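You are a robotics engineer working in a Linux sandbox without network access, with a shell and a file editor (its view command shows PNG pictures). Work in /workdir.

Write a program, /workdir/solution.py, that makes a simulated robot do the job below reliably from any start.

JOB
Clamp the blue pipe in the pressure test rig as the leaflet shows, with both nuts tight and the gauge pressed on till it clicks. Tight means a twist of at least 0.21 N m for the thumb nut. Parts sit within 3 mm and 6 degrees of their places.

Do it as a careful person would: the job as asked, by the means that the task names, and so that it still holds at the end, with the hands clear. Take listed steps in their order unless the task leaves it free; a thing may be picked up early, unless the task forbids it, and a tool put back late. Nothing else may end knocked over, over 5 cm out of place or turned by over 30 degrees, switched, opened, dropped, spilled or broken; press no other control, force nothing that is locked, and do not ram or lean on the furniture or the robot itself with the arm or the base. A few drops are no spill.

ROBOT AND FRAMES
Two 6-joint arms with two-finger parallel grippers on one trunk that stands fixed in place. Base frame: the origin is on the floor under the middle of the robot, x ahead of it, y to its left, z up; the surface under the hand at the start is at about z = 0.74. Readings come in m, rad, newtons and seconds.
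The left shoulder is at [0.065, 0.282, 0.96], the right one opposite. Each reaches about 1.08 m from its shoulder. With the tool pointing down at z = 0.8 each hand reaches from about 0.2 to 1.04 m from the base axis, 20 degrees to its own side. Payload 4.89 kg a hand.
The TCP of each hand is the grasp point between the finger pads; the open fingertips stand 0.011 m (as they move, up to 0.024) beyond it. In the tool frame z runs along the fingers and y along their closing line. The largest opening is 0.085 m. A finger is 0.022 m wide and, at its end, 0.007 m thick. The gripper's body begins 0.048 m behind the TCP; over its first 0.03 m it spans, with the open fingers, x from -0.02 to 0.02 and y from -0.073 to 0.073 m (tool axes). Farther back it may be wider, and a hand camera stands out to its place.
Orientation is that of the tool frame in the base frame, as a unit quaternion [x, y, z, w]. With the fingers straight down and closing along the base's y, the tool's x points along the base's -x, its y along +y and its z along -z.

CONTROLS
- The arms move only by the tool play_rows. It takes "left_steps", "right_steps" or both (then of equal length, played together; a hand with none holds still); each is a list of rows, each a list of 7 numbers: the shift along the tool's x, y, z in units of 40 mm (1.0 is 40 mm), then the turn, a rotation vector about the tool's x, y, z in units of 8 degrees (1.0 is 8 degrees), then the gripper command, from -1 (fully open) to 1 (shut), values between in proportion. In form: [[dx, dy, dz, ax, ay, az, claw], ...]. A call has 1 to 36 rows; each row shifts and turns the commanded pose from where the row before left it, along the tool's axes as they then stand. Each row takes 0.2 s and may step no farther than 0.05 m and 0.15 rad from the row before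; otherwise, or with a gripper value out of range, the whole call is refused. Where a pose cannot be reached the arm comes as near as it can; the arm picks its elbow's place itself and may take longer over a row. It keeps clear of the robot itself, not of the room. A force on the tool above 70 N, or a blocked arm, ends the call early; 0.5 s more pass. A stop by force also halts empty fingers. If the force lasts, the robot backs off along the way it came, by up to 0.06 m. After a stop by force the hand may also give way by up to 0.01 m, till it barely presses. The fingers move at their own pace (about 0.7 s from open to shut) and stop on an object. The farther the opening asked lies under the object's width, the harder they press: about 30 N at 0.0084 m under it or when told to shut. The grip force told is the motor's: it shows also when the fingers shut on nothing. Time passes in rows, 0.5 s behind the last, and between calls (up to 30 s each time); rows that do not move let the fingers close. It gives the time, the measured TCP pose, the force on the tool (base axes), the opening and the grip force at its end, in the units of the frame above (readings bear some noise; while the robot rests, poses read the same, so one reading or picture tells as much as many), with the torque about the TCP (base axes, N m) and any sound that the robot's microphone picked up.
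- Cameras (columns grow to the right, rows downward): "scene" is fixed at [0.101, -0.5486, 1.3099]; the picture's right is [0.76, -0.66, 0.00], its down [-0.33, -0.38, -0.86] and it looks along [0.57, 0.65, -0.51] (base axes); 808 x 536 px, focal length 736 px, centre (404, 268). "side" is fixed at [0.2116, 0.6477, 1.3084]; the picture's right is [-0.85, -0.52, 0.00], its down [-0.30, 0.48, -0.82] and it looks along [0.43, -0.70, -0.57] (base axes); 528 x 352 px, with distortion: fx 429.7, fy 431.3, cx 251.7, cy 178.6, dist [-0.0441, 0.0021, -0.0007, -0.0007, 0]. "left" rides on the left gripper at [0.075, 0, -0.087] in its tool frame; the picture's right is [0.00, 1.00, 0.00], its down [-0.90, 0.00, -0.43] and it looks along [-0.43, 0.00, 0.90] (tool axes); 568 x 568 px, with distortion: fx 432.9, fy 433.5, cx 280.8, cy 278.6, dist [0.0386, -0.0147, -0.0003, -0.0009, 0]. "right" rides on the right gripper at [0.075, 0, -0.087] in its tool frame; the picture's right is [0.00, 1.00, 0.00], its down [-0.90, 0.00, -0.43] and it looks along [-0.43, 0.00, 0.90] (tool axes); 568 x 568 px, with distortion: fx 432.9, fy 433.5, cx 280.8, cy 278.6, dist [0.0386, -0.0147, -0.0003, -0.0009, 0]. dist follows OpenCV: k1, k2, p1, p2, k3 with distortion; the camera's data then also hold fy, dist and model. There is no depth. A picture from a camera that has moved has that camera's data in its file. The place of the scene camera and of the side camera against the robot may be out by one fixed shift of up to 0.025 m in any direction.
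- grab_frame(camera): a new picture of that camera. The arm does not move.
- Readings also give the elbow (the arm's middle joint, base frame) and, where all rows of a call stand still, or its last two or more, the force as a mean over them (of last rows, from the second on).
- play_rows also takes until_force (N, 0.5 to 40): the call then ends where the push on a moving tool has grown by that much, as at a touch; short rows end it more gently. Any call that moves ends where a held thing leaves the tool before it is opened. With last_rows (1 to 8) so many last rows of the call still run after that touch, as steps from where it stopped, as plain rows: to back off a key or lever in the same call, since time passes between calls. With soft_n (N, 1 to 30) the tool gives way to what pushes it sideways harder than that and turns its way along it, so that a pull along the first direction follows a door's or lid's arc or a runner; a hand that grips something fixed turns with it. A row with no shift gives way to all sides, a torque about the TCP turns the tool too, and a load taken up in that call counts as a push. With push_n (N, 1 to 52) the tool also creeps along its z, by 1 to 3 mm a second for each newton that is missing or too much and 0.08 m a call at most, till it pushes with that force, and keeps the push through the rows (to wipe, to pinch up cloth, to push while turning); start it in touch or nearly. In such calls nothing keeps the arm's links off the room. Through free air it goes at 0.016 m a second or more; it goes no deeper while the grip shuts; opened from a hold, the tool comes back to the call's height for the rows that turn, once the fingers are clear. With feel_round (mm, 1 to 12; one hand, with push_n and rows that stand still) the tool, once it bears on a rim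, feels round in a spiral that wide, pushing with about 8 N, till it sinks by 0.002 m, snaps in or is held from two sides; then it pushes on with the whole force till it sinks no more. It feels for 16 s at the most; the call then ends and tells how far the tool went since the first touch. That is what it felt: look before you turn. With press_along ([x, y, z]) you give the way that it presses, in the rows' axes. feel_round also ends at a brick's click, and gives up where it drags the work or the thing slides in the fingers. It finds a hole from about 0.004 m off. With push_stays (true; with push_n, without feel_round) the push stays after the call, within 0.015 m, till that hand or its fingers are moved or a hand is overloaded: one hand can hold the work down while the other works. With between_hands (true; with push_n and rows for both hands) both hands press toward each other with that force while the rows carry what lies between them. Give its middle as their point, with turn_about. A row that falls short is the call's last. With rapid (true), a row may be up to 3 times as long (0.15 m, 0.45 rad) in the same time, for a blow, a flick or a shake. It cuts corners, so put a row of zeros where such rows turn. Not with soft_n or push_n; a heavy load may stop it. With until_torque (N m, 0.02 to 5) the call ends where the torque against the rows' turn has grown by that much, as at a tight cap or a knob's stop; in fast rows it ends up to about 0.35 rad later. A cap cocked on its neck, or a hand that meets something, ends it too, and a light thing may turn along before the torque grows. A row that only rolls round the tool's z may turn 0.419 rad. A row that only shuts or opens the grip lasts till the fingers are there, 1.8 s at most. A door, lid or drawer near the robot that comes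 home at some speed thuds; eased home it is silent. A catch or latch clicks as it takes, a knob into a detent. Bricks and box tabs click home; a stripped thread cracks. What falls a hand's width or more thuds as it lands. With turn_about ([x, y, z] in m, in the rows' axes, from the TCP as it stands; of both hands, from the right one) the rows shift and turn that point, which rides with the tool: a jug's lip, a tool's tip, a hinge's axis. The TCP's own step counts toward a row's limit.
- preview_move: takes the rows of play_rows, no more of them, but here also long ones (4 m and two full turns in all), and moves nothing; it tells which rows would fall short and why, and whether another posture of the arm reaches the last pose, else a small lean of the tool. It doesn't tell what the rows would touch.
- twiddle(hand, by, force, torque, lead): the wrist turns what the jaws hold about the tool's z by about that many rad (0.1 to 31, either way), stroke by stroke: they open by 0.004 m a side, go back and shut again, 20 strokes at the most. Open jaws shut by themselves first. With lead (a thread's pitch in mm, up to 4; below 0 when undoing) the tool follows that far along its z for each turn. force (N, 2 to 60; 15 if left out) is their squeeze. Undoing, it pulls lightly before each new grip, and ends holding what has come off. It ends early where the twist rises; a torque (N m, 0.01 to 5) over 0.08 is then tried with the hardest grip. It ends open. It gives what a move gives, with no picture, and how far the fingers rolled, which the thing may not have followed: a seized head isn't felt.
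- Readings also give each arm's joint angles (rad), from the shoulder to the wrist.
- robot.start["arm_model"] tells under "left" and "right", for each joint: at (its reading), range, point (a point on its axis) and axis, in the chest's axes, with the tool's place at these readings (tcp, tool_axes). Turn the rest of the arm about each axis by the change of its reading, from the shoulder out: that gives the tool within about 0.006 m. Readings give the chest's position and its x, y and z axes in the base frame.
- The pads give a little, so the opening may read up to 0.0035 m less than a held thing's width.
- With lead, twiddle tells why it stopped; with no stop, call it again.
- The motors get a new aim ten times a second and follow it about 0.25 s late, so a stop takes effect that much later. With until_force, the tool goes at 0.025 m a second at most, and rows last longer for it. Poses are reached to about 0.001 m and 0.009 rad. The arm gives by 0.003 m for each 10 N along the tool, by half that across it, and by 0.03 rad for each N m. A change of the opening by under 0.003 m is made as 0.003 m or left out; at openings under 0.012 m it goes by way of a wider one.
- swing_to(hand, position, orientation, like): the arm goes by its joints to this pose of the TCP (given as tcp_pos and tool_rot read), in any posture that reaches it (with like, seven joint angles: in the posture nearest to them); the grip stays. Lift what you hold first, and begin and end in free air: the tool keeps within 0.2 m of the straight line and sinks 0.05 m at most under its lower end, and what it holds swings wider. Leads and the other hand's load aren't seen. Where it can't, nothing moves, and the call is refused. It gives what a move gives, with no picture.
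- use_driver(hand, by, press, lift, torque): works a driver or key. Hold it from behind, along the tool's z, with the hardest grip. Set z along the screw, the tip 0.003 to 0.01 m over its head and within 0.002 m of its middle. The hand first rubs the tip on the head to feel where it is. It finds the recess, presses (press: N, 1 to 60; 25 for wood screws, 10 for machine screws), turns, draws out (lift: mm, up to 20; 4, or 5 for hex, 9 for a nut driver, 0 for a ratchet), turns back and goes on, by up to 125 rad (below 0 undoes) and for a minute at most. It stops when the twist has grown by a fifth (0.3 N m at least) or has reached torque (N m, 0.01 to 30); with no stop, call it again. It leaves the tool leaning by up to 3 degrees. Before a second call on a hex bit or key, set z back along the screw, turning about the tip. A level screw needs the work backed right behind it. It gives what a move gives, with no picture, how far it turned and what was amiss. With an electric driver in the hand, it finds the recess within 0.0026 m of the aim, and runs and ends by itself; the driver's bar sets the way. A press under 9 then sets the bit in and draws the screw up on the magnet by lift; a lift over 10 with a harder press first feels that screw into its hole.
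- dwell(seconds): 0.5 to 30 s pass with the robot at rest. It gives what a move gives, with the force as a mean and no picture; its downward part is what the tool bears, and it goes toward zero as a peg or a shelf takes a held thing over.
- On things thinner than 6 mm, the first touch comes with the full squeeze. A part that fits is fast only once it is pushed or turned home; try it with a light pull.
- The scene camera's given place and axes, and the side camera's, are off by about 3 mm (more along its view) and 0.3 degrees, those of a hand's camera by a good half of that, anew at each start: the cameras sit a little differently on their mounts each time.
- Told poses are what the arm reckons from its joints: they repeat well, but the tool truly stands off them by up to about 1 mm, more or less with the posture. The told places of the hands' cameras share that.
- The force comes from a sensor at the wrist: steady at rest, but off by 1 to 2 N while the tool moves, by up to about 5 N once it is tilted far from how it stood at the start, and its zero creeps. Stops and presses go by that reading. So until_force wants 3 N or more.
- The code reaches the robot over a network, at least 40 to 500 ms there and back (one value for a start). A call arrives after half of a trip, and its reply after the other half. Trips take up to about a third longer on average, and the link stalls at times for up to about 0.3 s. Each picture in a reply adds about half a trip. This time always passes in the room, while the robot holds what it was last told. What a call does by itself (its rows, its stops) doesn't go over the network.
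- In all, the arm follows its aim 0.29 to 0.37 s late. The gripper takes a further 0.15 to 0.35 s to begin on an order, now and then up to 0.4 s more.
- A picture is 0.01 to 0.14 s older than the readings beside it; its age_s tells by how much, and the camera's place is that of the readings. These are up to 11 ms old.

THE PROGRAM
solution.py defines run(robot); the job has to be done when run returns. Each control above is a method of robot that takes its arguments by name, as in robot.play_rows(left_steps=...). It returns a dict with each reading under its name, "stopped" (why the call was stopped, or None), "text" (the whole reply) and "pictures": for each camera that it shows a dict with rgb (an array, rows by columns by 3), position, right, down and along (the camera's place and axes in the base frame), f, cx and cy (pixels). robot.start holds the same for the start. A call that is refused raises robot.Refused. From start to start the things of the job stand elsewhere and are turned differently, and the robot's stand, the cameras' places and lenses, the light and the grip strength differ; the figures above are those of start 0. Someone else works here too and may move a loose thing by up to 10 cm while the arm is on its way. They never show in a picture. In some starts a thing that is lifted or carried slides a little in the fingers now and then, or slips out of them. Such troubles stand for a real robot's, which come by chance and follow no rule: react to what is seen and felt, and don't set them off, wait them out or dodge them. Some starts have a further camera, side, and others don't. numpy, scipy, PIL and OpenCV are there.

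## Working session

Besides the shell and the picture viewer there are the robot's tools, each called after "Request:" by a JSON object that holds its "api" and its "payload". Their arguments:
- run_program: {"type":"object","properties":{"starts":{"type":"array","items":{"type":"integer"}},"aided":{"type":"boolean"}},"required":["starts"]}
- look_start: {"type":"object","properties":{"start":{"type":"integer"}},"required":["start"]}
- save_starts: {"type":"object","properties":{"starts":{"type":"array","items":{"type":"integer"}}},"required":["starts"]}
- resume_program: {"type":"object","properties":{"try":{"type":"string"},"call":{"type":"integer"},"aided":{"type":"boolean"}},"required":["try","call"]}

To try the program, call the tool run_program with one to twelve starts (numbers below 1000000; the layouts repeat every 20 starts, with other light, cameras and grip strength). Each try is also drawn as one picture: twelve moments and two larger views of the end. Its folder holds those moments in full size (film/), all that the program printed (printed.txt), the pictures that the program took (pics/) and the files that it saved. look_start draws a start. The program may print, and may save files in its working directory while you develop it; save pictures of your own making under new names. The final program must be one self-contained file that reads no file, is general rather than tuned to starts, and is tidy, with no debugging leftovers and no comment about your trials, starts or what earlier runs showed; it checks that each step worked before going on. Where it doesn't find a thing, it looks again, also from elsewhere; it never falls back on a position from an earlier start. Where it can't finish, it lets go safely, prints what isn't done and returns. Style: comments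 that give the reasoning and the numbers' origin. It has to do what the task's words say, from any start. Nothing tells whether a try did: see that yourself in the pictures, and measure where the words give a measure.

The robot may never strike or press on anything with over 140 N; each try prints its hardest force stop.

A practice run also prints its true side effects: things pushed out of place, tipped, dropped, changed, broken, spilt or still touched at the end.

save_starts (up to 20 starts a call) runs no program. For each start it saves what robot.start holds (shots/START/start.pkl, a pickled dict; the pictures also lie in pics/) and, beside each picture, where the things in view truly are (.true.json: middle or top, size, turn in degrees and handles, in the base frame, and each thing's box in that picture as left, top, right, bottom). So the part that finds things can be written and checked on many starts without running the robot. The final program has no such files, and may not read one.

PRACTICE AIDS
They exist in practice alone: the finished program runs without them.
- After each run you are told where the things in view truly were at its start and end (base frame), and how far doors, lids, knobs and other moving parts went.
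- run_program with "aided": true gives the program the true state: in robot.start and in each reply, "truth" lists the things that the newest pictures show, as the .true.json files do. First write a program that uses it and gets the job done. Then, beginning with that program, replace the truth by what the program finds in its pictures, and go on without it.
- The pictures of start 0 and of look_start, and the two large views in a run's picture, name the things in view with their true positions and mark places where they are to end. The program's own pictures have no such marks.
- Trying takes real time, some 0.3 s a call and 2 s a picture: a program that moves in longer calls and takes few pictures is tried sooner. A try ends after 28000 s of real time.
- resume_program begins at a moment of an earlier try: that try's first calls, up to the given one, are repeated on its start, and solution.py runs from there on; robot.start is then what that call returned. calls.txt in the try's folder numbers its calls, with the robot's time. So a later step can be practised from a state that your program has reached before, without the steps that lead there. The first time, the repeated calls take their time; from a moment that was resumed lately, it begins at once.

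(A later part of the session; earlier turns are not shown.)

```bash
cd /workdir; cat src/c_vision.py
```

```text
# Hue of each paint as (red - green, blue - green) over brightness, once the table is made grey.
HUES = {RED: (0.72, -0.03), BLUE: (-0.16, 0.27), BRASS: (0.21, -0.43)}
BORDER = 8


def ramp(value, low, high):
    return np.clip((value - low) / (high - low), 0, 1)


def twisted(frame, twist):
    """The pose shifted and turned about its own origin by six numbers in the outer axes."""
    out = shifted(frame, twist[:3])
    out[:3, :3] = Rotation.from_rotvec(twist[3:]).as_matrix() @ frame[:3, :3]
    return out


class View:
    """A hand camera's picture, freed of distortion and sorted into colours."""

    def __init__(self, picture, hand, frame, opening):
        self.hand, self.frame, self.fingers = hand, frame, fingers(opening)
        self.focal = np.array([picture["f"], picture["fy"]])
        self.centre = np.array([picture["cx"], picture["cy"]])
        lens = np.vstack([np.c_[np.diag(self.focal), self.centre], (0, 0, 1)])
        rgb = cv2.undistort(picture["rgb"], lens, np.array(picture["dist"], float)).astype(np.float32)
        self.size = np.array(rgb.shape[1::-1])
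        pixels = rgb[::4, ::4].reshape(-1, 3)
        bright = pixels.max(axis=1)
        greyish = (np.ptp(pixels, axis=1) < 0.25 * bright) & (bright > 0.5 * np.percentile(bright, 90))
        self.rgb = cv2.GaussianBlur(rgb / np.median(pixels[greyish], axis=0), (0, 0), 0.8)
        bright = self.rgb.max(axis=2)
        hue = (self.rgb[..., [0, 2]] - self.rgb[..., [1]]) / (bright[..., None] + 0.1)
        # `looks` says from 0 to 1 whether a pixel has a colour; `tints` keeps the shades, so thin edges show in it too.
        self.looks, self.tints = np.zeros((2, ANY + 1, *bright.shape), np.float32)
        for colour, (a, b) in HUES.items():
            share = (hue[..., 0] * a + hue[..., 1] * b) / (a * a + b * b)
            astray = abs(hue[..., 0] * b - hue[..., 1] * a) / (a * a + b * b)
            self.tints[colour] = share * ramp(astray, 0.4, 0.22)
            self.looks[colour] = ramp(self.tints[colour], 0.3, 0.6)
        neutral = ramp(np.hypot(hue[..., 0], hue[..., 1]), 0.2, 0.1)
        self.tints[WHITE] = np.log(bright + 0.1)
        self.tints[DARK] = -self.tints[WHITE]
        self.looks[DARK] = neutral * ramp(bright, 0.55, 0.38)
        self.looks[WHITE] = neutral * ramp(bright, 0.6, 1.1)
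        around = cv2.medianBlur(np.clip(100 * bright[::8, ::8], 0, 255).astype(np.uint8), 21)
        around = cv2.resize(around, bright.shape[::-1]) / 100
        self.looks[PLAIN] = (neutral - self.looks[DARK]) * ramp(bright / (around + 0.01), 1.25, 1.1)
        self.looks[METAL] = neutral - 0.5 * self.looks[DARK]

    @property
    def camera(self):
        return self.frame @ self.hand.mount

    @property
    def eye(self):
        return self.camera[:3, 3]

    def project(self, points):
        """Pixels and depths of points in the base frame."""
        local = carry(np.linalg.inv(self.camera), points)
        return local[..., :2] / np.maximum(local[..., 2:], 0.01) * self.focal + self.centre, local[..., 2]

    def rays(self, pixels):
        return np.c_[(pixels - self.centre) / self.focal, np.ones(len(pixels))] @ self.camera[:3, :3].T

    def inside(self, pixels):
        return np.all((pixels >= BORDER) & (pixels < self.size - BORDER), axis=-1)

    def expect(self, things, pixels):
        """Depth and colour that the fingers and these things should give at these pixels."""
        rays = self.rays(pixels)
        depth, colour = cast(self.fingers, self.frame[None], self.eye, rays)
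        for thing in things:
            reach, paint = cast(thing.solids, thing.frame[None], self.eye, rays)
            depth, colour = np.minimum(reach, depth), np.where(reach < depth, paint, colour)
        return depth[0], colour[0]

    def window(self, middle, radius, count):
        """A grid of about count x count pixels over a ball."""
        pixel, depth = self.project(middle)
        steps = np.linspace(-1, 1, count)
        grid = np.stack(np.meshgrid(steps, steps), axis=2).reshape(-1, 2) @ pose(yaw=0.3)[:2, :2]
        pixels = np.rint(pixel + grid[np.hypot(*grid.T) < 1] * self.focal * 1.2 * radius / max(depth, radius)).astype(int)
        return pixels[self.inside(pixels)]

    def patches(self, kind, others):
        """Middles of the patches of this kind's colour that the known things don't account for."""
        colours, _, radius = MARKS[kind]
        mask = self.looks[colours, ::2, ::2].max(axis=0) - self.looks[PLAIN, ::2, ::2] > 0.4
        mask = cv2.morphologyEx(mask.astype(np.uint8), cv2.MORPH_OPEN, np.ones((2, 2)))
        pixels = 2 * np.argwhere(mask)[:, ::-1]
        known = np.zeros_like(mask)
        known[mask > 0] = np.isin(self.expect(others, pixels)[1], [*colours, ANY]) | ~self.inside(pixels)
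        mask[cv2.dilate(known, np.ones((5, 5))) > 0] = 0
        _, _, stats, middles = cv2.connectedComponentsWithStats(mask)
        depths = (TABLE - self.eye[2]) / np.minimum(self.rays(2 * middles[1:])[:, 2], -0.2)
        sizes = 4 * stats[1:, cv2.CC_STAT_AREA] * (depths / self.focal[0]) ** 2 / (np.pi * (radius * MM) ** 2)
        return [2 * middle for middle, size in zip(middles[1:], sizes) if 0.12 < size < 12]

    def edges(self, thing, others, span):
        """Pair points on the thing's visible edges with the picture's edges up to `span` pixels to either side.

        Gives the points, the edges' normals in the picture, the pixels found and how sure each is."""
        pitch = max(1.5 * MM, 6 * np.linalg.norm(thing.frame[:3, 3] - self.eye) / self.focal[0])
        eye = carry(np.linalg.inv(thing.frame), self.eye)
        local, ways = (np.vstack(part) for part in zip(*(solid.outline(eye, pitch) for solid in thing.solids)))
        pixels, depth = self.project(carry(thing.frame, local))
        normals = (self.project(carry(thing.frame, local + 0.1 * MM * ways))[0] - pixels)[:, ::-1] * (1, -1)
        normals /= np.linalg.norm(normals, axis=1, keepdims=True) + 1e-9
        sides = [self.expect([thing, *others], pixels + sign * normals) for sign in (-1, 1)]
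        # A surface that tells nothing, like the leaflet's print, still does as a background well behind the edge.
        (depth_a, colour_a), (depth_b, colour_b) = [(reach, np.where((colour == ANY) & (reach > depth + 0.015), PLAIN, colour)) for reach, colour in sides]
        keep = (self.inside(pixels) & (depth > 0.03) & (np.maximum(depth_a, depth_b) > depth - 1.5 * MM)
                & (colour_a != colour_b) & (colour_a != ANY) & (colour_b != ANY))
        # The edge is told by the nearer side's colour, unless that is bare metal.
        by_a = np.where(depth_a < depth_b, ~np.isin(colour_a, (METAL, PLAIN)), np.isin(colour_b, (METAL, PLAIN)))
        telling = np.where(by_a, colour_a, colour_b)
        normals = np.where(by_a[:, None], normals, -normals)[keep]
        local, pixels, telling = local[keep], pixels[keep], telling[keep]
        steps = np.arange(-span - 2, span + 2.1, 0.5)
        x, y = np.moveaxis(pixels[:, None] + steps[:, None] * normals[:, None], 2, 0)
        rgb = np.stack([map_coordinates(self.rgb[..., k], [y, x], order=1, mode="nearest") for k in range(3)], axis=2)
        tint = map_coordinates(self.tints, [telling[:, None] + 0 * x, y, x], order=1, mode="nearest")
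        slope = np.linalg.norm(rgb[:, 5:-3] - rgb[:, 3:-5], axis=2)
        ends = ramp(np.maximum(tint[:, :-8], tint[:, 2:-6]) - np.minimum(tint[:, 6:-2], tint[:, 8:]), 0.08, 0.35)
        ends[np.isin(telling, (METAL, PLAIN))] = 0.7
        steps = steps[4:-4]
        peak = (slope[:, 1:-1] >= slope[:, :-2]) & (slope[:, 1:-1] > slope[:, 2:])
        best = 1 + np.argmax(peak * (slope * ends / (1 + (steps / span) ** 2))[:, 1:-1], axis=1)
        rows = np.arange(len(best))
        before, top, after = (slope[rows, best + k] for k in (-1, 0, 1))
        offset = steps[best] + np.clip(0.25 * (before - after) / np.minimum(before - 2 * top + after, -1e-6), -0.25, 0.25)
        sure = peak[rows, best - 1] * ends[rows, best] * ramp(top, 0.01, 0.04)
        return local, normals, pixels + offset[:, None] * normals, sure


def freedom(shift=(0, 0, 0), turn=(0, 0, 0), axes=np.eye(3)):
    """How far a fit may shift (mm) and turn (degrees) a pose along these axes: one twist to a column."""
    return np.kron(np.eye(2), axes) * np.r_[np.multiply(shift, MM), np.radians(turn)]


ON_TABLE = freedom((10, 10, 0), (0, 0, 10))
FIXED = freedom()


def fit(thing, views, others, free=ON_TABLE, spans=(8, 4, 3), mounting=FIXED):
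    """Move a thing till its edges lie on the pictures' edges.

    The camera's mount is fitted along with it, as far as `mounting` lets it shift and turn about the TCP."""
    hand, start, mount = views[0].hand, thing.frame, views[0].hand.mount
    amounts = np.zeros(12)
    for span in spans:
        pairs = [view.edges(thing, others, span) for view in views]
        sure = np.concatenate([pair[3] for pair in pairs])
        if len(sure) < 6:
            break
        for softness in np.geomspace(span / 2, max(0.7, span / 5), 4):
            misses, slopes = [], []
            for view, (local, normals, found, _) in zip(views, pairs):
                points = carry(thing.frame, local)
                pixels, depth = view.project(points)
                misses.append(np.sum((found - pixels) * normals, axis=1))
                pull = np.c_[normals * view.focal, -np.sum(normals * (pixels - view.centre), axis=1)] / depth[:, None]
                pull = pull @ view.camera[:3, :3].T
                axes = view.frame[:3, :3]
                slopes.append(np.c_[np.c_[pull, np.cross(points - thing.frame[:3, 3], pull)] @ free,
                                    -np.c_[pull @ axes, np.cross(points - view.frame[:3, 3], pull) @ axes] @ mounting])
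            miss, slope = np.concatenate(misses), np.vstack(slopes)
            weight = sure / (1 + (miss / softness) ** 2) ** 2
            amounts += np.linalg.solve(slope.T * weight @ slope + np.eye(12), slope.T @ (weight * miss) - amounts)
            thing = thing.at(twisted(start, free @ amounts[:6]))
            hand.mount = twisted(np.eye(4), mounting @ amounts[6:]) @ mount
    return thing


def bounds(thing):
    """Middle and radius of a ball round the thing's coloured solids."""
    colour, height, radius = MARKS[thing.kind]
    return carry(thing.frame, np.array([0, 0, height * MM])), max(1.7 * radius, 20 if thing.kind == "nut" else 40) * MM


def quality(thing, view, others):
    """From 0 to 1: the share of the thing's edges that show, times the share of its paint that does."""
    local, normals, found, sure = view.edges(thing, others, 3)
    pixels, depth = view.project(carry(thing.frame, local))
    edges = (sure > 0.3) & (np.linalg.norm(found - pixels, axis=1) < 0.8 + 0.4 * MM * view.focal[0] / depth)
    pixels = view.window(*bounds(thing), 70)
    depth, colour = cast(thing.solids, thing.frame[None], view.eye, view.rays(pixels))
    own = (depth[0] < view.expect(others, pixels)[0]) & np.isin(colour[0], MARKS[thing.kind][0])
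    paint = view.looks[colour[0], pixels[:, 1], pixels[:, 0]][own]
    return edges.sum() / (len(edges) + 4) * paint.sum() / (len(paint) + 4)


def search(kind, view, pixel, views, others, fallen):
    """Poses in which a thing, spotted at this pixel, best accounts for the colours round it. Best first."""
    random = np.random.default_rng(0)
    count = 400 if fallen else 60
    mark = np.array([0, 0, MARKS[kind][1] * MM])
    ray = view.rays(pixel[None])[0]
    turns = Rotation.from_euler("ZY", np.c_[random.uniform(-np.pi, np.pi, count), np.zeros(count)])
    if kind == "leaflet":
        turns = Rotation.from_euler("ZY", np.c_[random.normal(0, 0.2, count), np.full(count, -np.pi / 3)])
    grounds = np.full(count, TABLE)
    if fallen:
        turns = Rotation.from_euler("ZY", np.c_[random.uniform(-np.pi, np.pi, count), random.uniform(0, np.pi, count)])
        turns = turns * Rotation.from_euler("Z", random.uniform(-np.pi, np.pi, (count, 1)))
        behind = view.expect(others, pixel[None])[0][0]
        grounds[::2] = max(TABLE, view.eye[2] + behind * ray[2])

    def lowest(turns):
        return (turns.as_matrix()[:, 2] @ SKINS[kind].T).min(axis=1)

    heights = grounds + turns.apply(mark)[:, 2] - lowest(turns)
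    marks = view.eye + np.outer((heights - view.eye[2]) / ray[2], ray)
    radius = bounds(Thing(kind, pose()))[1]
    samples = []
    for other in views:
        pixels = other.window(marks.mean(axis=0), 1.3 * radius + np.ptp(marks[:, 2]) / 3, 46)
        depth, colour = other.expect(others, pixels)
        looks = other.looks[:, pixels[:, 1], pixels[:, 0]]
        gain = (looks - looks[colour, np.arange(len(pixels))]) * (colour != ANY)
        gain[ANY] = 0
        samples.append((other.eye, other.rays(pixels), depth, gain))
    for spread in np.geomspace(0.3, 0.03, 7 if fallen else 5):
        fresh = np.arange(count)[:, None] >= count // 10
        marks = marks + random.normal(0, spread * MARKS[kind][2] * MM, (count, 3)) * fresh
        turns = Rotation.from_rotvec(random.normal(0, spread, (count, 3)) * (fallen, fallen, 1) * fresh) * turns
        frames = np.tile(np.eye(4), (count, 1, 1))
        frames[:, :3, :3] = turns.as_matrix()
        frames[:, :3, 3] = np.c_[(marks - turns.apply(mark))[:, :2], grounds - lowest(turns)]
        scores = np.zeros(count)
        for eye, rays, depth, gain in samples:
            reach, colour = cast(SHAPES[kind], frames, eye, rays)
            scores += np.sum(gain[colour, np.arange(len(rays))] * (reach < depth), axis=1)
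        order = np.argsort(-scores)
        kept = np.tile(order[:count // 10], 10)
        marks, turns, grounds = marks[kept], turns[kept], grounds[kept]
    return frames[order]


def showing(views, point):
    """The views that show a point past the fingers, those that have it nearest their free middle first."""
    ranked = []
    for view in views:
        pixel, depth = view.project(point)
        if depth > 0.05 and view.inside(pixel) and np.isinf(view.expect([], pixel[None])[0][0]):
            ranked.append((depth * (1 + np.linalg.norm(pixel / view.size - (0.5, 0.35))), view))
    return [view for _, view in sorted(ranked, key=lambda entry: entry[0])]


def is_level(thing):
    return abs(thing.frame[2, 2]) > 0.9999


def levelled(thing, flipped, ground):
    """The thing about its middle turned upright, or upside down, and set on the table."""
    upright = thing.at(pose((*thing.middle[:2], ground), np.arctan2(thing.frame[1, 0], thing.frame[0, 0])))
    return upright.turned_over() if flipped else upright


def judge(thing, views, others):
    """Quality of a match over the views that frame the thing, each allowed the millimetre by which the arm is off."""
    skin = thing.skin
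    skin = skin[np.linalg.norm(skin - bounds(thing)[0], axis=1) < 1.1 * bounds(thing)[1]]
    framed = np.array([ramp(view.inside(view.project(skin)[0]).mean(), 0.3, 0.8) for view in views])
    qualities = [quality(fit(thing, [view], others, freedom((0.3, 0.3, 0.3)), (3,)), view, others) for view in views]
    return framed @ qualities / max(1, framed.sum())


def collar_up(nut, view):
    """Whether a nut that was fitted upright is upside down: its outline is the same, but its top is no even face.

    Along a radius, grain makes the brightness waver by 1 or 2 %; the collar, by 4 % from 0.33 m and 11 % from 0.15 m."""
    radii = np.arange(5.5, 12, 0.5)
    angles = np.radians(np.arange(0, 360, 6))[:, None]
    face = np.stack(np.broadcast_arrays(radii * np.cos(angles), radii * np.sin(angles), 14.5), axis=2) * MM
    x, y = np.moveaxis(view.project(carry(nut.frame, face))[0], 2, 0)
    bright = map_coordinates(view.rgb.sum(axis=2), [y, x], order=1, mode="nearest").reshape(12, 5, -1).mean(axis=1)
    wavering = detrend(np.log(bright + 0.01)).std(axis=1)
    return np.median(wavering) * np.linalg.norm(nut.middle - view.eye) > 0.007


def either_way_up(thing, views, others):
    """A level thing fitted upright or upside down, whichever suits, and its quality."""
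    ground = thing.skin[:, 2].min()
    levels = [fit(levelled(thing, flipped, ground), views, others, spans=(12, 6, 3, 3))
              for flipped in ((False,) if thing.kind in TWO_WAY else (False, True))]
    if thing.kind == "nut":
        levels = [levels[round(np.mean([collar_up(levels[0], view) for view in views]))]]
    return max(((level, judge(level, views, others)) for level in levels), key=lambda entry: entry[1])


def match(kind, view, pixel, views, others, fallen):
    """The best pose of a thing spotted at a pixel, and its quality."""
    frames = search(kind, view, pixel, views[:2], others, fallen)
    if not fallen:
        thing = fit(Thing(kind, frames[0]), views, others, spans=(6, 3))
        return thing, judge(thing, views, others)
    distinct = []
    for frame in frames[:100]:
        if len(distinct) < 4 and all(frame[:3, 2] @ other[:3, 2] < 0.9 for other in distinct):
            distinct.append(frame)
    tilted = [fit(Thing(kind, frame), views, others, freedom((5, 5, 1), (8, 8, 8)), (8, 5, 3)) for frame in distinct]
    thing, score = max(((thing, judge(thing, views, others)) for thing in tilted), key=lambda entry: entry[1])
    ground = carry(frames[0], SKINS[kind])[:, 2].min()
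    level, level_score = either_way_up(levelled(thing, False, ground), views, others)
    # A free pose always fits a little better than a level one, the more so the less it differs from it.
    if level_score > score - (0.3 if abs(thing.frame[2, 2]) > 0.985 else 0.12):
        return level, level_score
    if kind in TWO_WAY and thing.frame[2, 2] < 0:
        thing = thing.turned_over()
    return thing, score


def find(kind, views, others, fallen=False):
    """The best match for a kind of thing among all that the known things leave unexplained, and its quality."""
    best, tried = (None, 0.0), []
    for view in views:
        for pixel in view.patches(kind, others):
            ray = view.rays(pixel[None])[0]
            spot = view.eye + ray * (TABLE + (44 if kind == "leaflet" else MARKS[kind][1]) * MM - view.eye[2]) / ray[2]
            if not (0.15 < spot[0] < 1.1 and abs(spot[1]) < 0.75 and ray[2] < 0):
                continue
            if any(np.linalg.norm(spot - other) < max(0.4 * MARKS[kind][2], 6) * MM for other in tried):
                continue
            tried.append(spot)
            found = match(kind, view, pixel, showing(views, spot)[:3] or [view], others, fallen)
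            best = max(best, found, key=lambda entry: entry[1])
    return best


def in_fingers(thing, view, others):
    """A held thing fitted where it was, or where it may have slid or swung to between the pads, and its quality.

    One picture tells a shift better than a swing, so a swing has to earn its place: 0.015 of quality a degree."""
    axes = view.frame[:3, :3]
    pads = view.frame @ pose((0, 0, -15 * MM))
    best = (thing, 0.0)
    for swing, x, z in product((0, -12, 12, -25, 25), (0, -6, 6), (0, -7, 7)):
        if best[1] > min(0.65, 0.9 - 0.015 * abs(swing)):
            break
        start = pads @ pose((x * MM, 0, z * MM), 0, np.radians(swing)) @ np.linalg.inv(pads) @ thing.frame
        found = fit(thing.at(start), [view], others, freedom((3, 0.5, 3), (0, 0.1 * abs(swing), 0), axes), (10, 6, 3, 3))
        swung = np.degrees(tilt_of(np.linalg.inv(thing.frame) @ found.frame))
        best = max(best, (found, quality(found, view, others) - 0.015 * swung), key=lambda entry: entry[1])
    return best
```

```bash
cd /workdir; cat src/d_hand.py src/e_grips.py
```

```text
# The hand's frame here is the tool frame stood upright: z up the fingers, x away from the camera.
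UPRIGHT = np.diag([-1.0, 1.0, -1.0])
WIDEST = 0.085


def hand_boxes(opening):
    """The hand as boxes (back, front, half width, underside): fingers, links, body, cable bracket, camera and its arm."""
    half, tip = opening / 2 / MM, -fingertip(opening) / MM
    return MM * np.array([(-11, 11, half + 8, tip), (-14, 14, half + 15, tip + 22), (-20, 20, half + 24, 20),
                          (-20, 20, 63 + half / 4, 40), (28, 53, 16, 83), (-98, -62, 13, 82), (-62, -30, 6, 95)])


class Hand:
    """One arm, driven in poses of the base frame."""

    def __init__(self, robot, side):
        self.robot, self.side = robot, side
        self.sign = 1 if side == "left" else -1
        self.shoulder = np.array(robot.start["chest position"]) + robot.start["arm_model"][side]["point"][0]
        self.reply = robot.start
        self.aim = self.measured()
        self.opening = min(WIDEST, self.read("grip_width"))
        # The camera as the robot's data give it: 75 mm out, 87 mm up, looking 25.5 degrees inward. Refined by sight.
        self.mount = pose((-0.075, 0, 0.087), 0, np.radians(180 - 25.5)) @ pose(yaw=np.pi / 2)
        self.calibrated = False
        self.load = None  # the held thing, posed in the hand's frame
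        self.heard = ""

    def read(self, name):
        return self.reply[f"{self.side}_{name}"]

    def measured(self):
        frame = pose(self.read("tcp_pos"))
        frame[:3, :3] = Rotation.from_quat(self.read("tool_rot")).as_matrix() @ UPRIGHT
        return frame

    def held(self, frame):
        """The load as it would stand with the hand at this pose."""
        return self.load.at(frame @ self.load.frame)

    def heading(self, at):
        """Direction of the arm's plane when the wrist is at this place, 0.133 m to its inner side."""
        x, y = at[:2] - self.shoulder[:2]
        return np.arctan2(y, x) + self.sign * np.arcsin(min(1, 0.133 / np.hypot(x, y)))

    def wrist(self, frame):
        """The wrist's joints by the arm's model: 0.242 m up the tool, then 0.1 m back, then 0.133 m aside."""
        centre = frame[:3, 3] + 0.242 * frame[:3, 2]
        aside = pose(yaw=self.heading(centre))[:3, 1]
        back = np.cross(frame[:3, 2], aside)
        second = centre + 0.1 * back / np.linalg.norm(back)
        return np.array([centre, second, second + self.sign * 0.133 * aside])

    def spare_reach(self, frame):
        """What is left of the 0.817 m of upper arm and forearm."""
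        return 0.817 - np.linalg.norm(self.wrist(frame)[2] - self.shoulder)

    def roll(self, frame):
        """How far the last joint is rolled from its middle; it ends at 3.05 rad either way."""
        centre, second, _ = self.wrist(frame)
        x, y, _ = (second - centre) @ frame[:3, :3]
        return np.arctan2(y, -x)

    def facing(self, at, roll=0.0):
        """The upright pose at a place with this roll."""
        return pose(at, self.heading(np.asarray(at)) + roll)

    def within_reach(self, frame):
        """The pose, drawn towards the shoulder till the elbow keeps a slight bend."""
        inward = (self.shoulder - frame[:3, 3]) * (1, 1, 0)
        for _ in range(100):
            if self.spare_reach(frame) > 0.012:
                break
            frame = shifted(frame, 0.004 * inward / np.linalg.norm(inward))
        return frame

    def clearance(self, frame, opening, points):
        """Least distance between these points and the hand, coming along its fingers, or its wrist."""
        x, y, z = carry(np.linalg.inv(frame), points).T
        back, front, side, under = hand_boxes(opening).T[:, :, None]
        boxes = np.maximum(0, np.maximum(back - x, x - front)) ** 2 + np.maximum(0, abs(y) - side) ** 2 + np.maximum(0, under - z) ** 2
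        flange = np.maximum(0, np.hypot(x, y) - 0.038) ** 2 + np.maximum(0, 0.085 - z) ** 2
        joints = np.linalg.norm(points[:, None] - self.wrist(frame), axis=2) - 0.065
        return min(np.sqrt(min(boxes.min(), flange.min())), joints.min())

    def lowest(self, frame, opening):
        """Height of the lowest corner of the hand or its wrist."""
        back, front, side, under = hand_boxes(opening).T
        x, y, z, height = frame[2]
        boxes = height + np.minimum(x * back, x * front) - abs(y) * side + z * under
        return min(boxes.min(), height + 0.085 * z - 0.038 * np.hypot(x, y), self.wrist(frame)[:, 2].min() - 0.065)

    def _path(self, goal, step):
        """Poses from the aim to the goal; the roll goes round by the joint's middle, never by its end."""
        ends = (self.aim, goal)
        yaws = [self.heading(end[:3, 3]) + self.roll(end) for end in ends]
        first, last = (Rotation.from_matrix((pose(yaw=-yaw) @ end)[:3, :3]) for yaw, end in zip(yaws, ends))
        lean = (first.inv() * last).as_rotvec()
        way = goal[:3, 3] - self.aim[:3, 3]
        turn = abs(yaws[1] - yaws[0]) + np.linalg.norm(lean)
        poses = []
        for share in np.linspace(0, 1, 2 + int(max(np.linalg.norm(way) / step, turn / 0.14))):
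            frame = pose(self.aim[:3, 3] + share * way, yaws[0] + share * (yaws[1] - yaws[0]))
            frame[:3, :3] = frame[:3, :3] @ (first * Rotation.from_rotvec(share * lean)).as_matrix()
            poses.append(frame)
        return poses

    def _call(self, control, **arguments):
        try:
            self.reply = getattr(self.robot, control)(**arguments)
        except self.robot.Refused as refusal:
            raise Mishap(f"{control} was refused: {refusal}") from None
        self.heard += " ".join(line for line in self.reply["text"].split("\n") if line.startswith("heard"))

    def _play(self, rows, **options):
        claw = float(np.clip(1 - 2 * self.opening / WIDEST, -1, 1))
        self._call("play_rows", **{f"{self.side}_steps": [[*map(float, row), claw] for row in rows]}, **options)

    def move(self, goal, step=0.04, rest=0, **options):
        """Go straight to a pose, `step` m a row, with `rest` still rows after. Tells whether it got there."""
        poses = self._path(goal, step)
        rows = []
        for before, after in zip(poses, poses[1:]):
            change = np.linalg.inv(before) @ after
            turn = Rotation.from_matrix(change[:3, :3]).as_rotvec(degrees=True)
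            rows.append([*(UPRIGHT @ change[:3, 3] / 0.04), *(UPRIGHT @ turn / 8)])
        rows += [[0] * 6] * rest
        for first in range(0, len(rows), 36):
            self._play(rows[first:first + 36], **options)
            if self.reply["stopped"] or "out of reach" in self.reply["text"]:
                self._note_stop(poses[0], goal)
                return False
        self.aim = self.measured() if "push_n" in options else goal
        return True

    def _note_stop(self, start, goal):
        """After a touch the robot's aim stays on the line, as far as the tool got; else it is where the tool is."""
        self.aim = self.measured()
        if "on the row's line" in self.reply["text"] and np.allclose(start[:3, :3], goal[:3, :3], atol=0.002):
            way = goal[:3, 3] - start[:3, 3]
            self.aim = shifted(start, way * ((self.aim[:3, 3] - start[:3, 3]) @ way) / (way @ way))

    def go(self, goal, **options):
        """Move through what should be free air; more gently with a load."""
        while not self.move(goal, **{"step": 0.025 if self.load else 0.04, **options}):
            why = (self.reply["stopped"] or "out of reach").split(": ")[-1].split(";")[0]
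            # Fingertips that have pressed on something count to the robot as holding it.
            if self.load or "left the tool" not in why:
                raise Mishap(f"the {self.side} arm was stopped: {why}")

    def take_bearings(self):
        """Rows count from the robot's own aim, which a stop leaves a little off the one kept here.

        At rest in free air the tool is within a millimetre of that aim, so go half way to where it is."""
        now = self.measured()
        turn = Rotation.from_matrix(now[:3, :3] @ self.aim[:3, :3].T).as_rotvec()
        self.aim = twisted(self.aim, 0.5 * np.r_[(now - self.aim)[:3, 3], turn])

    def settle(self, goal):
        """Come down to a pose in free air closely. Joint friction leaves up to 1 mm; most of
        that is taken out on the last 4 mm down, in which the joints keep their way of turning."""
        point = self.load.frame[:3, 3] if self.load else np.zeros(3)
        for rise in (4, 2, 0):
            self.go(shifted(goal, (0, 0, rise * MM)), step=0.015)
            error = carry(self.measured(), point) - carry(self.aim, point)
            if rise and np.hypot(*error[:2]) > 0.4 * MM:
                self.aim = shifted(self.aim, 0.7 * error)

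    def grip(self, opening):
        self.opening = opening
        self._play([[0] * 6])
        return self.read("grip_width")

    def force(self):
        """The force on the tool, as a mean over three still rows."""
        self._play([[0] * 6] * 3)
        return np.array(self.read("mean force"))

    def twiddle(self, **options):
        """Turn what is between the fingers. Gives the angle and whether the torque asked was reached."""
        self._call("twiddle", hand=self.side, **options)
        self.aim, self.opening = self.measured(), self.read("grip_width")
        stopped = self.reply["stopped"]
        if stopped and "twist" not in stopped:
            raise Mishap(stopped)
        return self.reply["fingers rolled"], bool(stopped)

    def look(self):
        picture = self.robot.grab_frame(camera=self.side)["pictures"][self.side]
        return View(picture, self, self.measured(), self.read("grip_width"))


# In mm: the TCP over the foot in an upright grip, the width then held and the opening to come down with; height and
# width of the waist, where a fallen part is taken; the foot over the table as the part meets the rig, as it is let go
# and as it sits; and the push (N) that brings it there.
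Part = namedtuple("Part", "grip width opening waist girth entry released seated push")
PARTS = dict(ring=Part(28.4, 8.5, 22, 5, 54, 46, 42, 18, 6), pipe=Part(100, 48.5, 75, 80, 49, 46, 28, 28, 12),
             plug=Part(53.5, 9.6, 40, 19, 54, 138, 124, 124, 10), bar=Part(26, 36, 60, 6, 36, 180, 148, 148, 8),
             nut=Part(28.5, 27.5, 55, 10, 27.5, 180, 167, 167, 5), gauge=Part(49, 49.5, 75, 39, 49.5, 176, 162, 162, 8))
# Camera down, the camera would meet the table beyond 42 degrees; camera up, the wrist beyond 55.
PITCHES = np.radians([0, -15, 15, -30, 30, -36, 42, -42, 48, 55])
TURNS = np.radians(np.arange(0, 360, 15))

# `hold` is the hand's pose in the thing's frame; the widths (m) are to come with, to ask for and to expect.
Grip = namedtuple("Grip", "thing hold opening asked width bonus")


def upright_grips(thing):
    """Grips along the part's own axis, in which it can go straight on to the rig. The ring is pinched by its wall."""
    part = PARTS[thing.kind]
    hold = pose((0, 21.8 * MM * (thing.kind == "ring"), part.grip * MM))
    if tilt_of(thing.frame) < np.radians(40):
        for turn in (0, np.pi) if thing.kind == "bar" else TURNS:
            for opening, bonus in [(part.opening, 16), (part.width + 12, 10)]:
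                yield Grip(thing.at(thing.frame @ pose(yaw=turn)), hold, opening * MM, 0, part.width * MM, bonus * MM)


def slanted_grips(thing):
    """Grips across the waist with a level closing line: pitching the hand then stands the part up or lays it down."""
    part = PARTS[thing.kind]
    # The rubber ring is held well enough when squeezed by 10 mm.
    asked, width = (44, 44) if thing.kind == "ring" else (0, part.girth)
    for way_up in (thing, thing.turned_over()) if thing.kind in TWO_WAY else (thing,):
        x, y, z = way_up.frame[2, :3]
        for turn in (0, np.pi) if thing.kind == "bar" else TURNS if abs(z) > 0.99 else np.arctan2(y, x) + (0, np.pi):
            turned = way_up.at(way_up.frame @ pose(yaw=turn))
            for pitch in PITCHES:
                about = pose((0, 0, part.waist * MM), 0, pitch - pitch_of(turned.frame))
                # The pads reach past the waist by `bite`, and may sit off their middle to keep a corner off the table.
                for bite, off in [(12, 0), (7, 0), (4, 0), (4, 3), (4, -3), (2, 9), (2, -9)]:
                    hold = about @ pose((off * MM, 0, fingertip(width * MM) - bite * MM))
                    yield Grip(turned, hold, min(part.girth + 20, 80) * MM, asked * MM, width * MM, (bite - abs(off)) * MM)


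def merit(hand, frame, grip, points):
    """How well the hand fits at a pose, as room (m) less a little for roll and lean; -inf if it doesn't fit.

    A hand stays within 0.3 m of its own side, clear of the other, parked one."""
    if (hand.lowest(frame, grip.width) < TABLE + MM or hand.spare_reach(frame) < 0.015 or abs(hand.roll(frame)) > 2.8
            or min(hand.sign * frame[1, 3], hand.sign * hand.wrist(frame)[0, 1]) < -0.3):
        return -np.inf
    room = hand.clearance(frame, grip.opening, points)
    return min(room, 0.015) + grip.bonus - 0.002 * abs(hand.roll(frame)) - 0.01 * tilt_of(frame) if room > 1.5 * MM else -np.inf


def resting(hand, grip, lying, points):
    """Where and how the gripped part is best set down, upright or lying; None if the hand can't.

    The place is the one with most room on the middle of the table, which both hands reach."""
    pitches = [pitch for pitch in ((np.pi / 2, -np.pi / 2) if lying else (0,))
               if PITCHES.min() - 0.05 < wrap(pitch + pitch_of(grip.hold)) < PITCHES.max() + 0.05]
    if not pitches:
        return None
    spots = np.mgrid[0.44:0.73:0.02, -0.24:0.25:0.02].reshape(2, -1).T
    room = cKDTree(points[:, :2]).query(spots)[0]
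    spot = spots[np.argmax(np.minimum(room, 0.18) - 0.1 * np.linalg.norm(spots - (0.58, 0), axis=1))]
    best = (-np.inf, None)
    for yaw in TURNS[::2]:
        thing = grip.thing.at(pose((*spot, 0), yaw, pitches[0]))
        frame = at_height(thing.frame, TABLE - thing.skin[:, 2].min())
        # Slanted fingertips can't get right down round a flat part; that may be let go 3 or 4 mm over the table.
        score = merit(hand, shifted(frame @ grip.hold, (0, 0, 4 * MM * (thing.kind in ("ring", "nut")))), grip, points)
        if lying:  # the next grip, leaning towards the part's top, has to fit too
            score += merit(hand, pose((*spot, TABLE + 0.04), yaw + np.pi * (pitches[0] < 0), np.radians(50)), grip, points)
        best = max(best, (score, frame), key=lambda entry: entry[0])
    return best[1]
```

```bash
cd /workdir; cat src/f_bench.py
```

```text
RIG_TOP = TABLE + 0.18
# Big, boldly coloured things are looked for first, so that their patches can't pass for smaller ones.
NAMES = ["base", "leaflet", "bar", "pipe", "gauge", "holder", "ring", "plug", "nut 1", "nut 2"]
# From 0.36 m up a picture covers about 0.35 by 0.55 m; these places cover all that the hands reach.
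LOOKOUTS = [(x, y) for x in (0.32, 0.55, 0.76) for y in (-0.56, -0.2, 0.2, 0.56)]
# Qualities of a match: a wrong shape stays under the first, and under the last there is nothing of the kind.
SURE, LIKELY, FAINT = 0.4, 0.35, 0.25


def kind_of(name):
    return name.split()[0]


class Bench:
    """What stands on the table, as the hand cameras have seen it, and how the hands get about over it."""

    def __init__(self, robot):
        self.hands = [Hand(robot, "left"), Hand(robot, "right")]
        self.active = None
        self.things = {}  # on their own, in the base frame
        self.fitted = {}  # in the rig, in its frame

    def others(self, name=None):
        known = dict(self.things)
        if "base" in known:
            known.update({key: part.at(known["base"].frame @ part.frame) for key, part in self.fitted.items()})
        return [thing for key, thing in known.items() if key != name]

    def points(self, name=None):
        return np.vstack([np.zeros((0, 3))] + [thing.skin for thing in self.others(name)])

    def travel(self, hand, goal):
        """Up, across and down, with the hand and its load 20 mm over the rig and over all else near the way."""
        ends = (hand.aim, goal)
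        hang = max(end[2, 3] - min(hand.lowest(end, 0), hand.held(end).skin[:, 2].min() if hand.load else np.inf) for end in ends)
        points = self.points()
        near = cKDTree(np.linspace(hand.aim[:2, 3], goal[:2, 3], 20)).query(points[:, :2])[0] < 0.1
        height = points[near, 2].max(initial=RIG_TOP) + 0.02 + hang
        for stop in [at_height(end, max(height, end[2, 3])) for end in ends] + [goal]:
            stop = hand.within_reach(stop)
            if not np.allclose(stop, hand.aim, atol=0.005):
                hand.go(stop)
                hand.take_bearings()

    def park(self, hand):
        self.travel(hand, pose((0.45, hand.sign * 0.52, 1.08)))

    def use(self, hand):
        """Give the table to one hand. At its first use it trues up its camera on the rig."""
        if hand is not self.active:
            self.park(self.hands[hand is self.hands[0]])
            self.active = hand
        if not hand.calibrated and "base" in self.things and self.reach(hand, self.things["base"].middle) > 0:
            # Seen from three sides, the rig stays in one place only if the camera's tilt is right.
            base = self.things["base"]
            views = [self.look_down(hand, base.middle, z, roll) for roll, z in [(-1.9, 1.0), (0, 0.97), (1.9, 1.0)]]
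            self.things["base"] = fit(base, views, self.others("base"), spans=(8, 4, 3, 3), mounting=freedom((0.05,) * 3, (0.2,) * 3))
            hand.calibrated = True

    @staticmethod
    def reach(hand, at):
        """Reach to spare over a place at carrying height, on the hand's own side of the table."""
        return min(hand.spare_reach(pose((*at[:2], 1.04))) - 0.015, hand.sign * at[1] + 0.3)

    def hand_for(self, at):
        """The hand at work, unless it would have to stretch for this place and the other would not."""
        hand = max(self.hands, key=lambda hand: min(self.reach(hand, at), 0.08) + 0.03 * (hand is self.active))
        self.use(hand)
        return hand

    def look_down(self, hand, at, z=0.98, roll=0.0):
        self.travel(hand, hand.facing((*at[:2], z), roll))
        if hand.opening < WIDEST:
            hand.grip(WIDEST)
        return hand.look()

    def survey(self):
        """Look over the table with both hands and find everything on it."""
        views = []
        for hand in self.hands:
            self.use(hand)
            views += [self.look_down(hand, (x, hand.sign * 0.22), z) for x, z in [(0.38, 1.1), (0.56, 1.1), (0.72, 1.06)]]
            # The finger pads show where the camera sits on the hand; only the links over them are left out.
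            view = hand.look()
            view.fingers = [Solid(ANY, 24, 60, (20, 30), (0, y)) for y in (-60, 60)]
            fit(Thing("pads", view.frame), [view], [], FIXED, (24, 12, 6, 3, 3), freedom((2, 2, 2)))
        for name in NAMES:
            thing, score = find(kind_of(name), views, self.others())
            if score > SURE:
                self.things[name] = thing
        for name in NAMES:
            # The leaflet and the gauge's holder matter only as things to keep clear of.
            if name not in self.things and not self.locate(name) and name not in ("leaflet", "holder"):
                raise GiveUp(f"the {name} is nowhere to be seen")

    def confirm(self, name, view):
        """Whether a picture shows the thing about where it is thought to be. Its pose is then brought up to date."""
        thing, others = self.things[name], self.others(name)
        level = is_level(thing)
        thing = fit(thing, [view], others, ON_TABLE if level else freedom((5, 5, 1), (3, 3, 3)), (12, 6, 3, 3))
        # A fallen thing turns its sides from the light, so less of it shows.
        if quality(thing, view, others) < (LIKELY if level else FAINT):
            return False
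        self.things[name] = thing
        return True

    def locate(self, name):
        """Find a thing: where it was last, then ever farther afield. Every lead gets a close look from three sides."""
        last = self.things.get(name)
        leads, followed, best = [last.middle] if last else [], [], (None, FAINT)
        lookouts = sorted(LOOKOUTS, key=lambda at: np.linalg.norm(at - (last.middle[:2] if last else np.array([0.6, 0]))))
        while (leads or lookouts) and best[1] <= SURE:
            close = bool(leads)
            at = leads.pop() if close else lookouts.pop(0)
            hand, views = self.hand_for(at), []
            for roll in (0, 1.4, -1.4) if close else (0,):
                views.append(self.look_down(hand, at, 0.98 if close else 1.1, roll))
                if name in self.things and self.confirm(name, views[-1]):
                    return True
            self.things.pop(name, None)
            followed += [at[:2]] * close
            thing, score = find(kind_of(name), views, self.others(), fallen=kind_of(name) in PARTS)
            if score <= FAINT:
                continue
            if close and np.linalg.norm(thing.middle[:2] - at[:2]) < 0.06:
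                best = max(best, (thing, score), key=lambda entry: entry[1])
            elif all(np.linalg.norm(thing.middle[:2] - other) > 0.02 for other in followed):
                leads.append(thing.middle)
        thing = best[0]
        if thing and name == "base" and last and thing.frame[:3, 0] @ last.frame[:3, 0] < 0:
            thing = thing.at(thing.frame @ pose(yaw=np.pi))  # it looks the same both ways, but its rods keep their nuts
        if thing:
            self.things[name] = thing
        return bool(thing)
```

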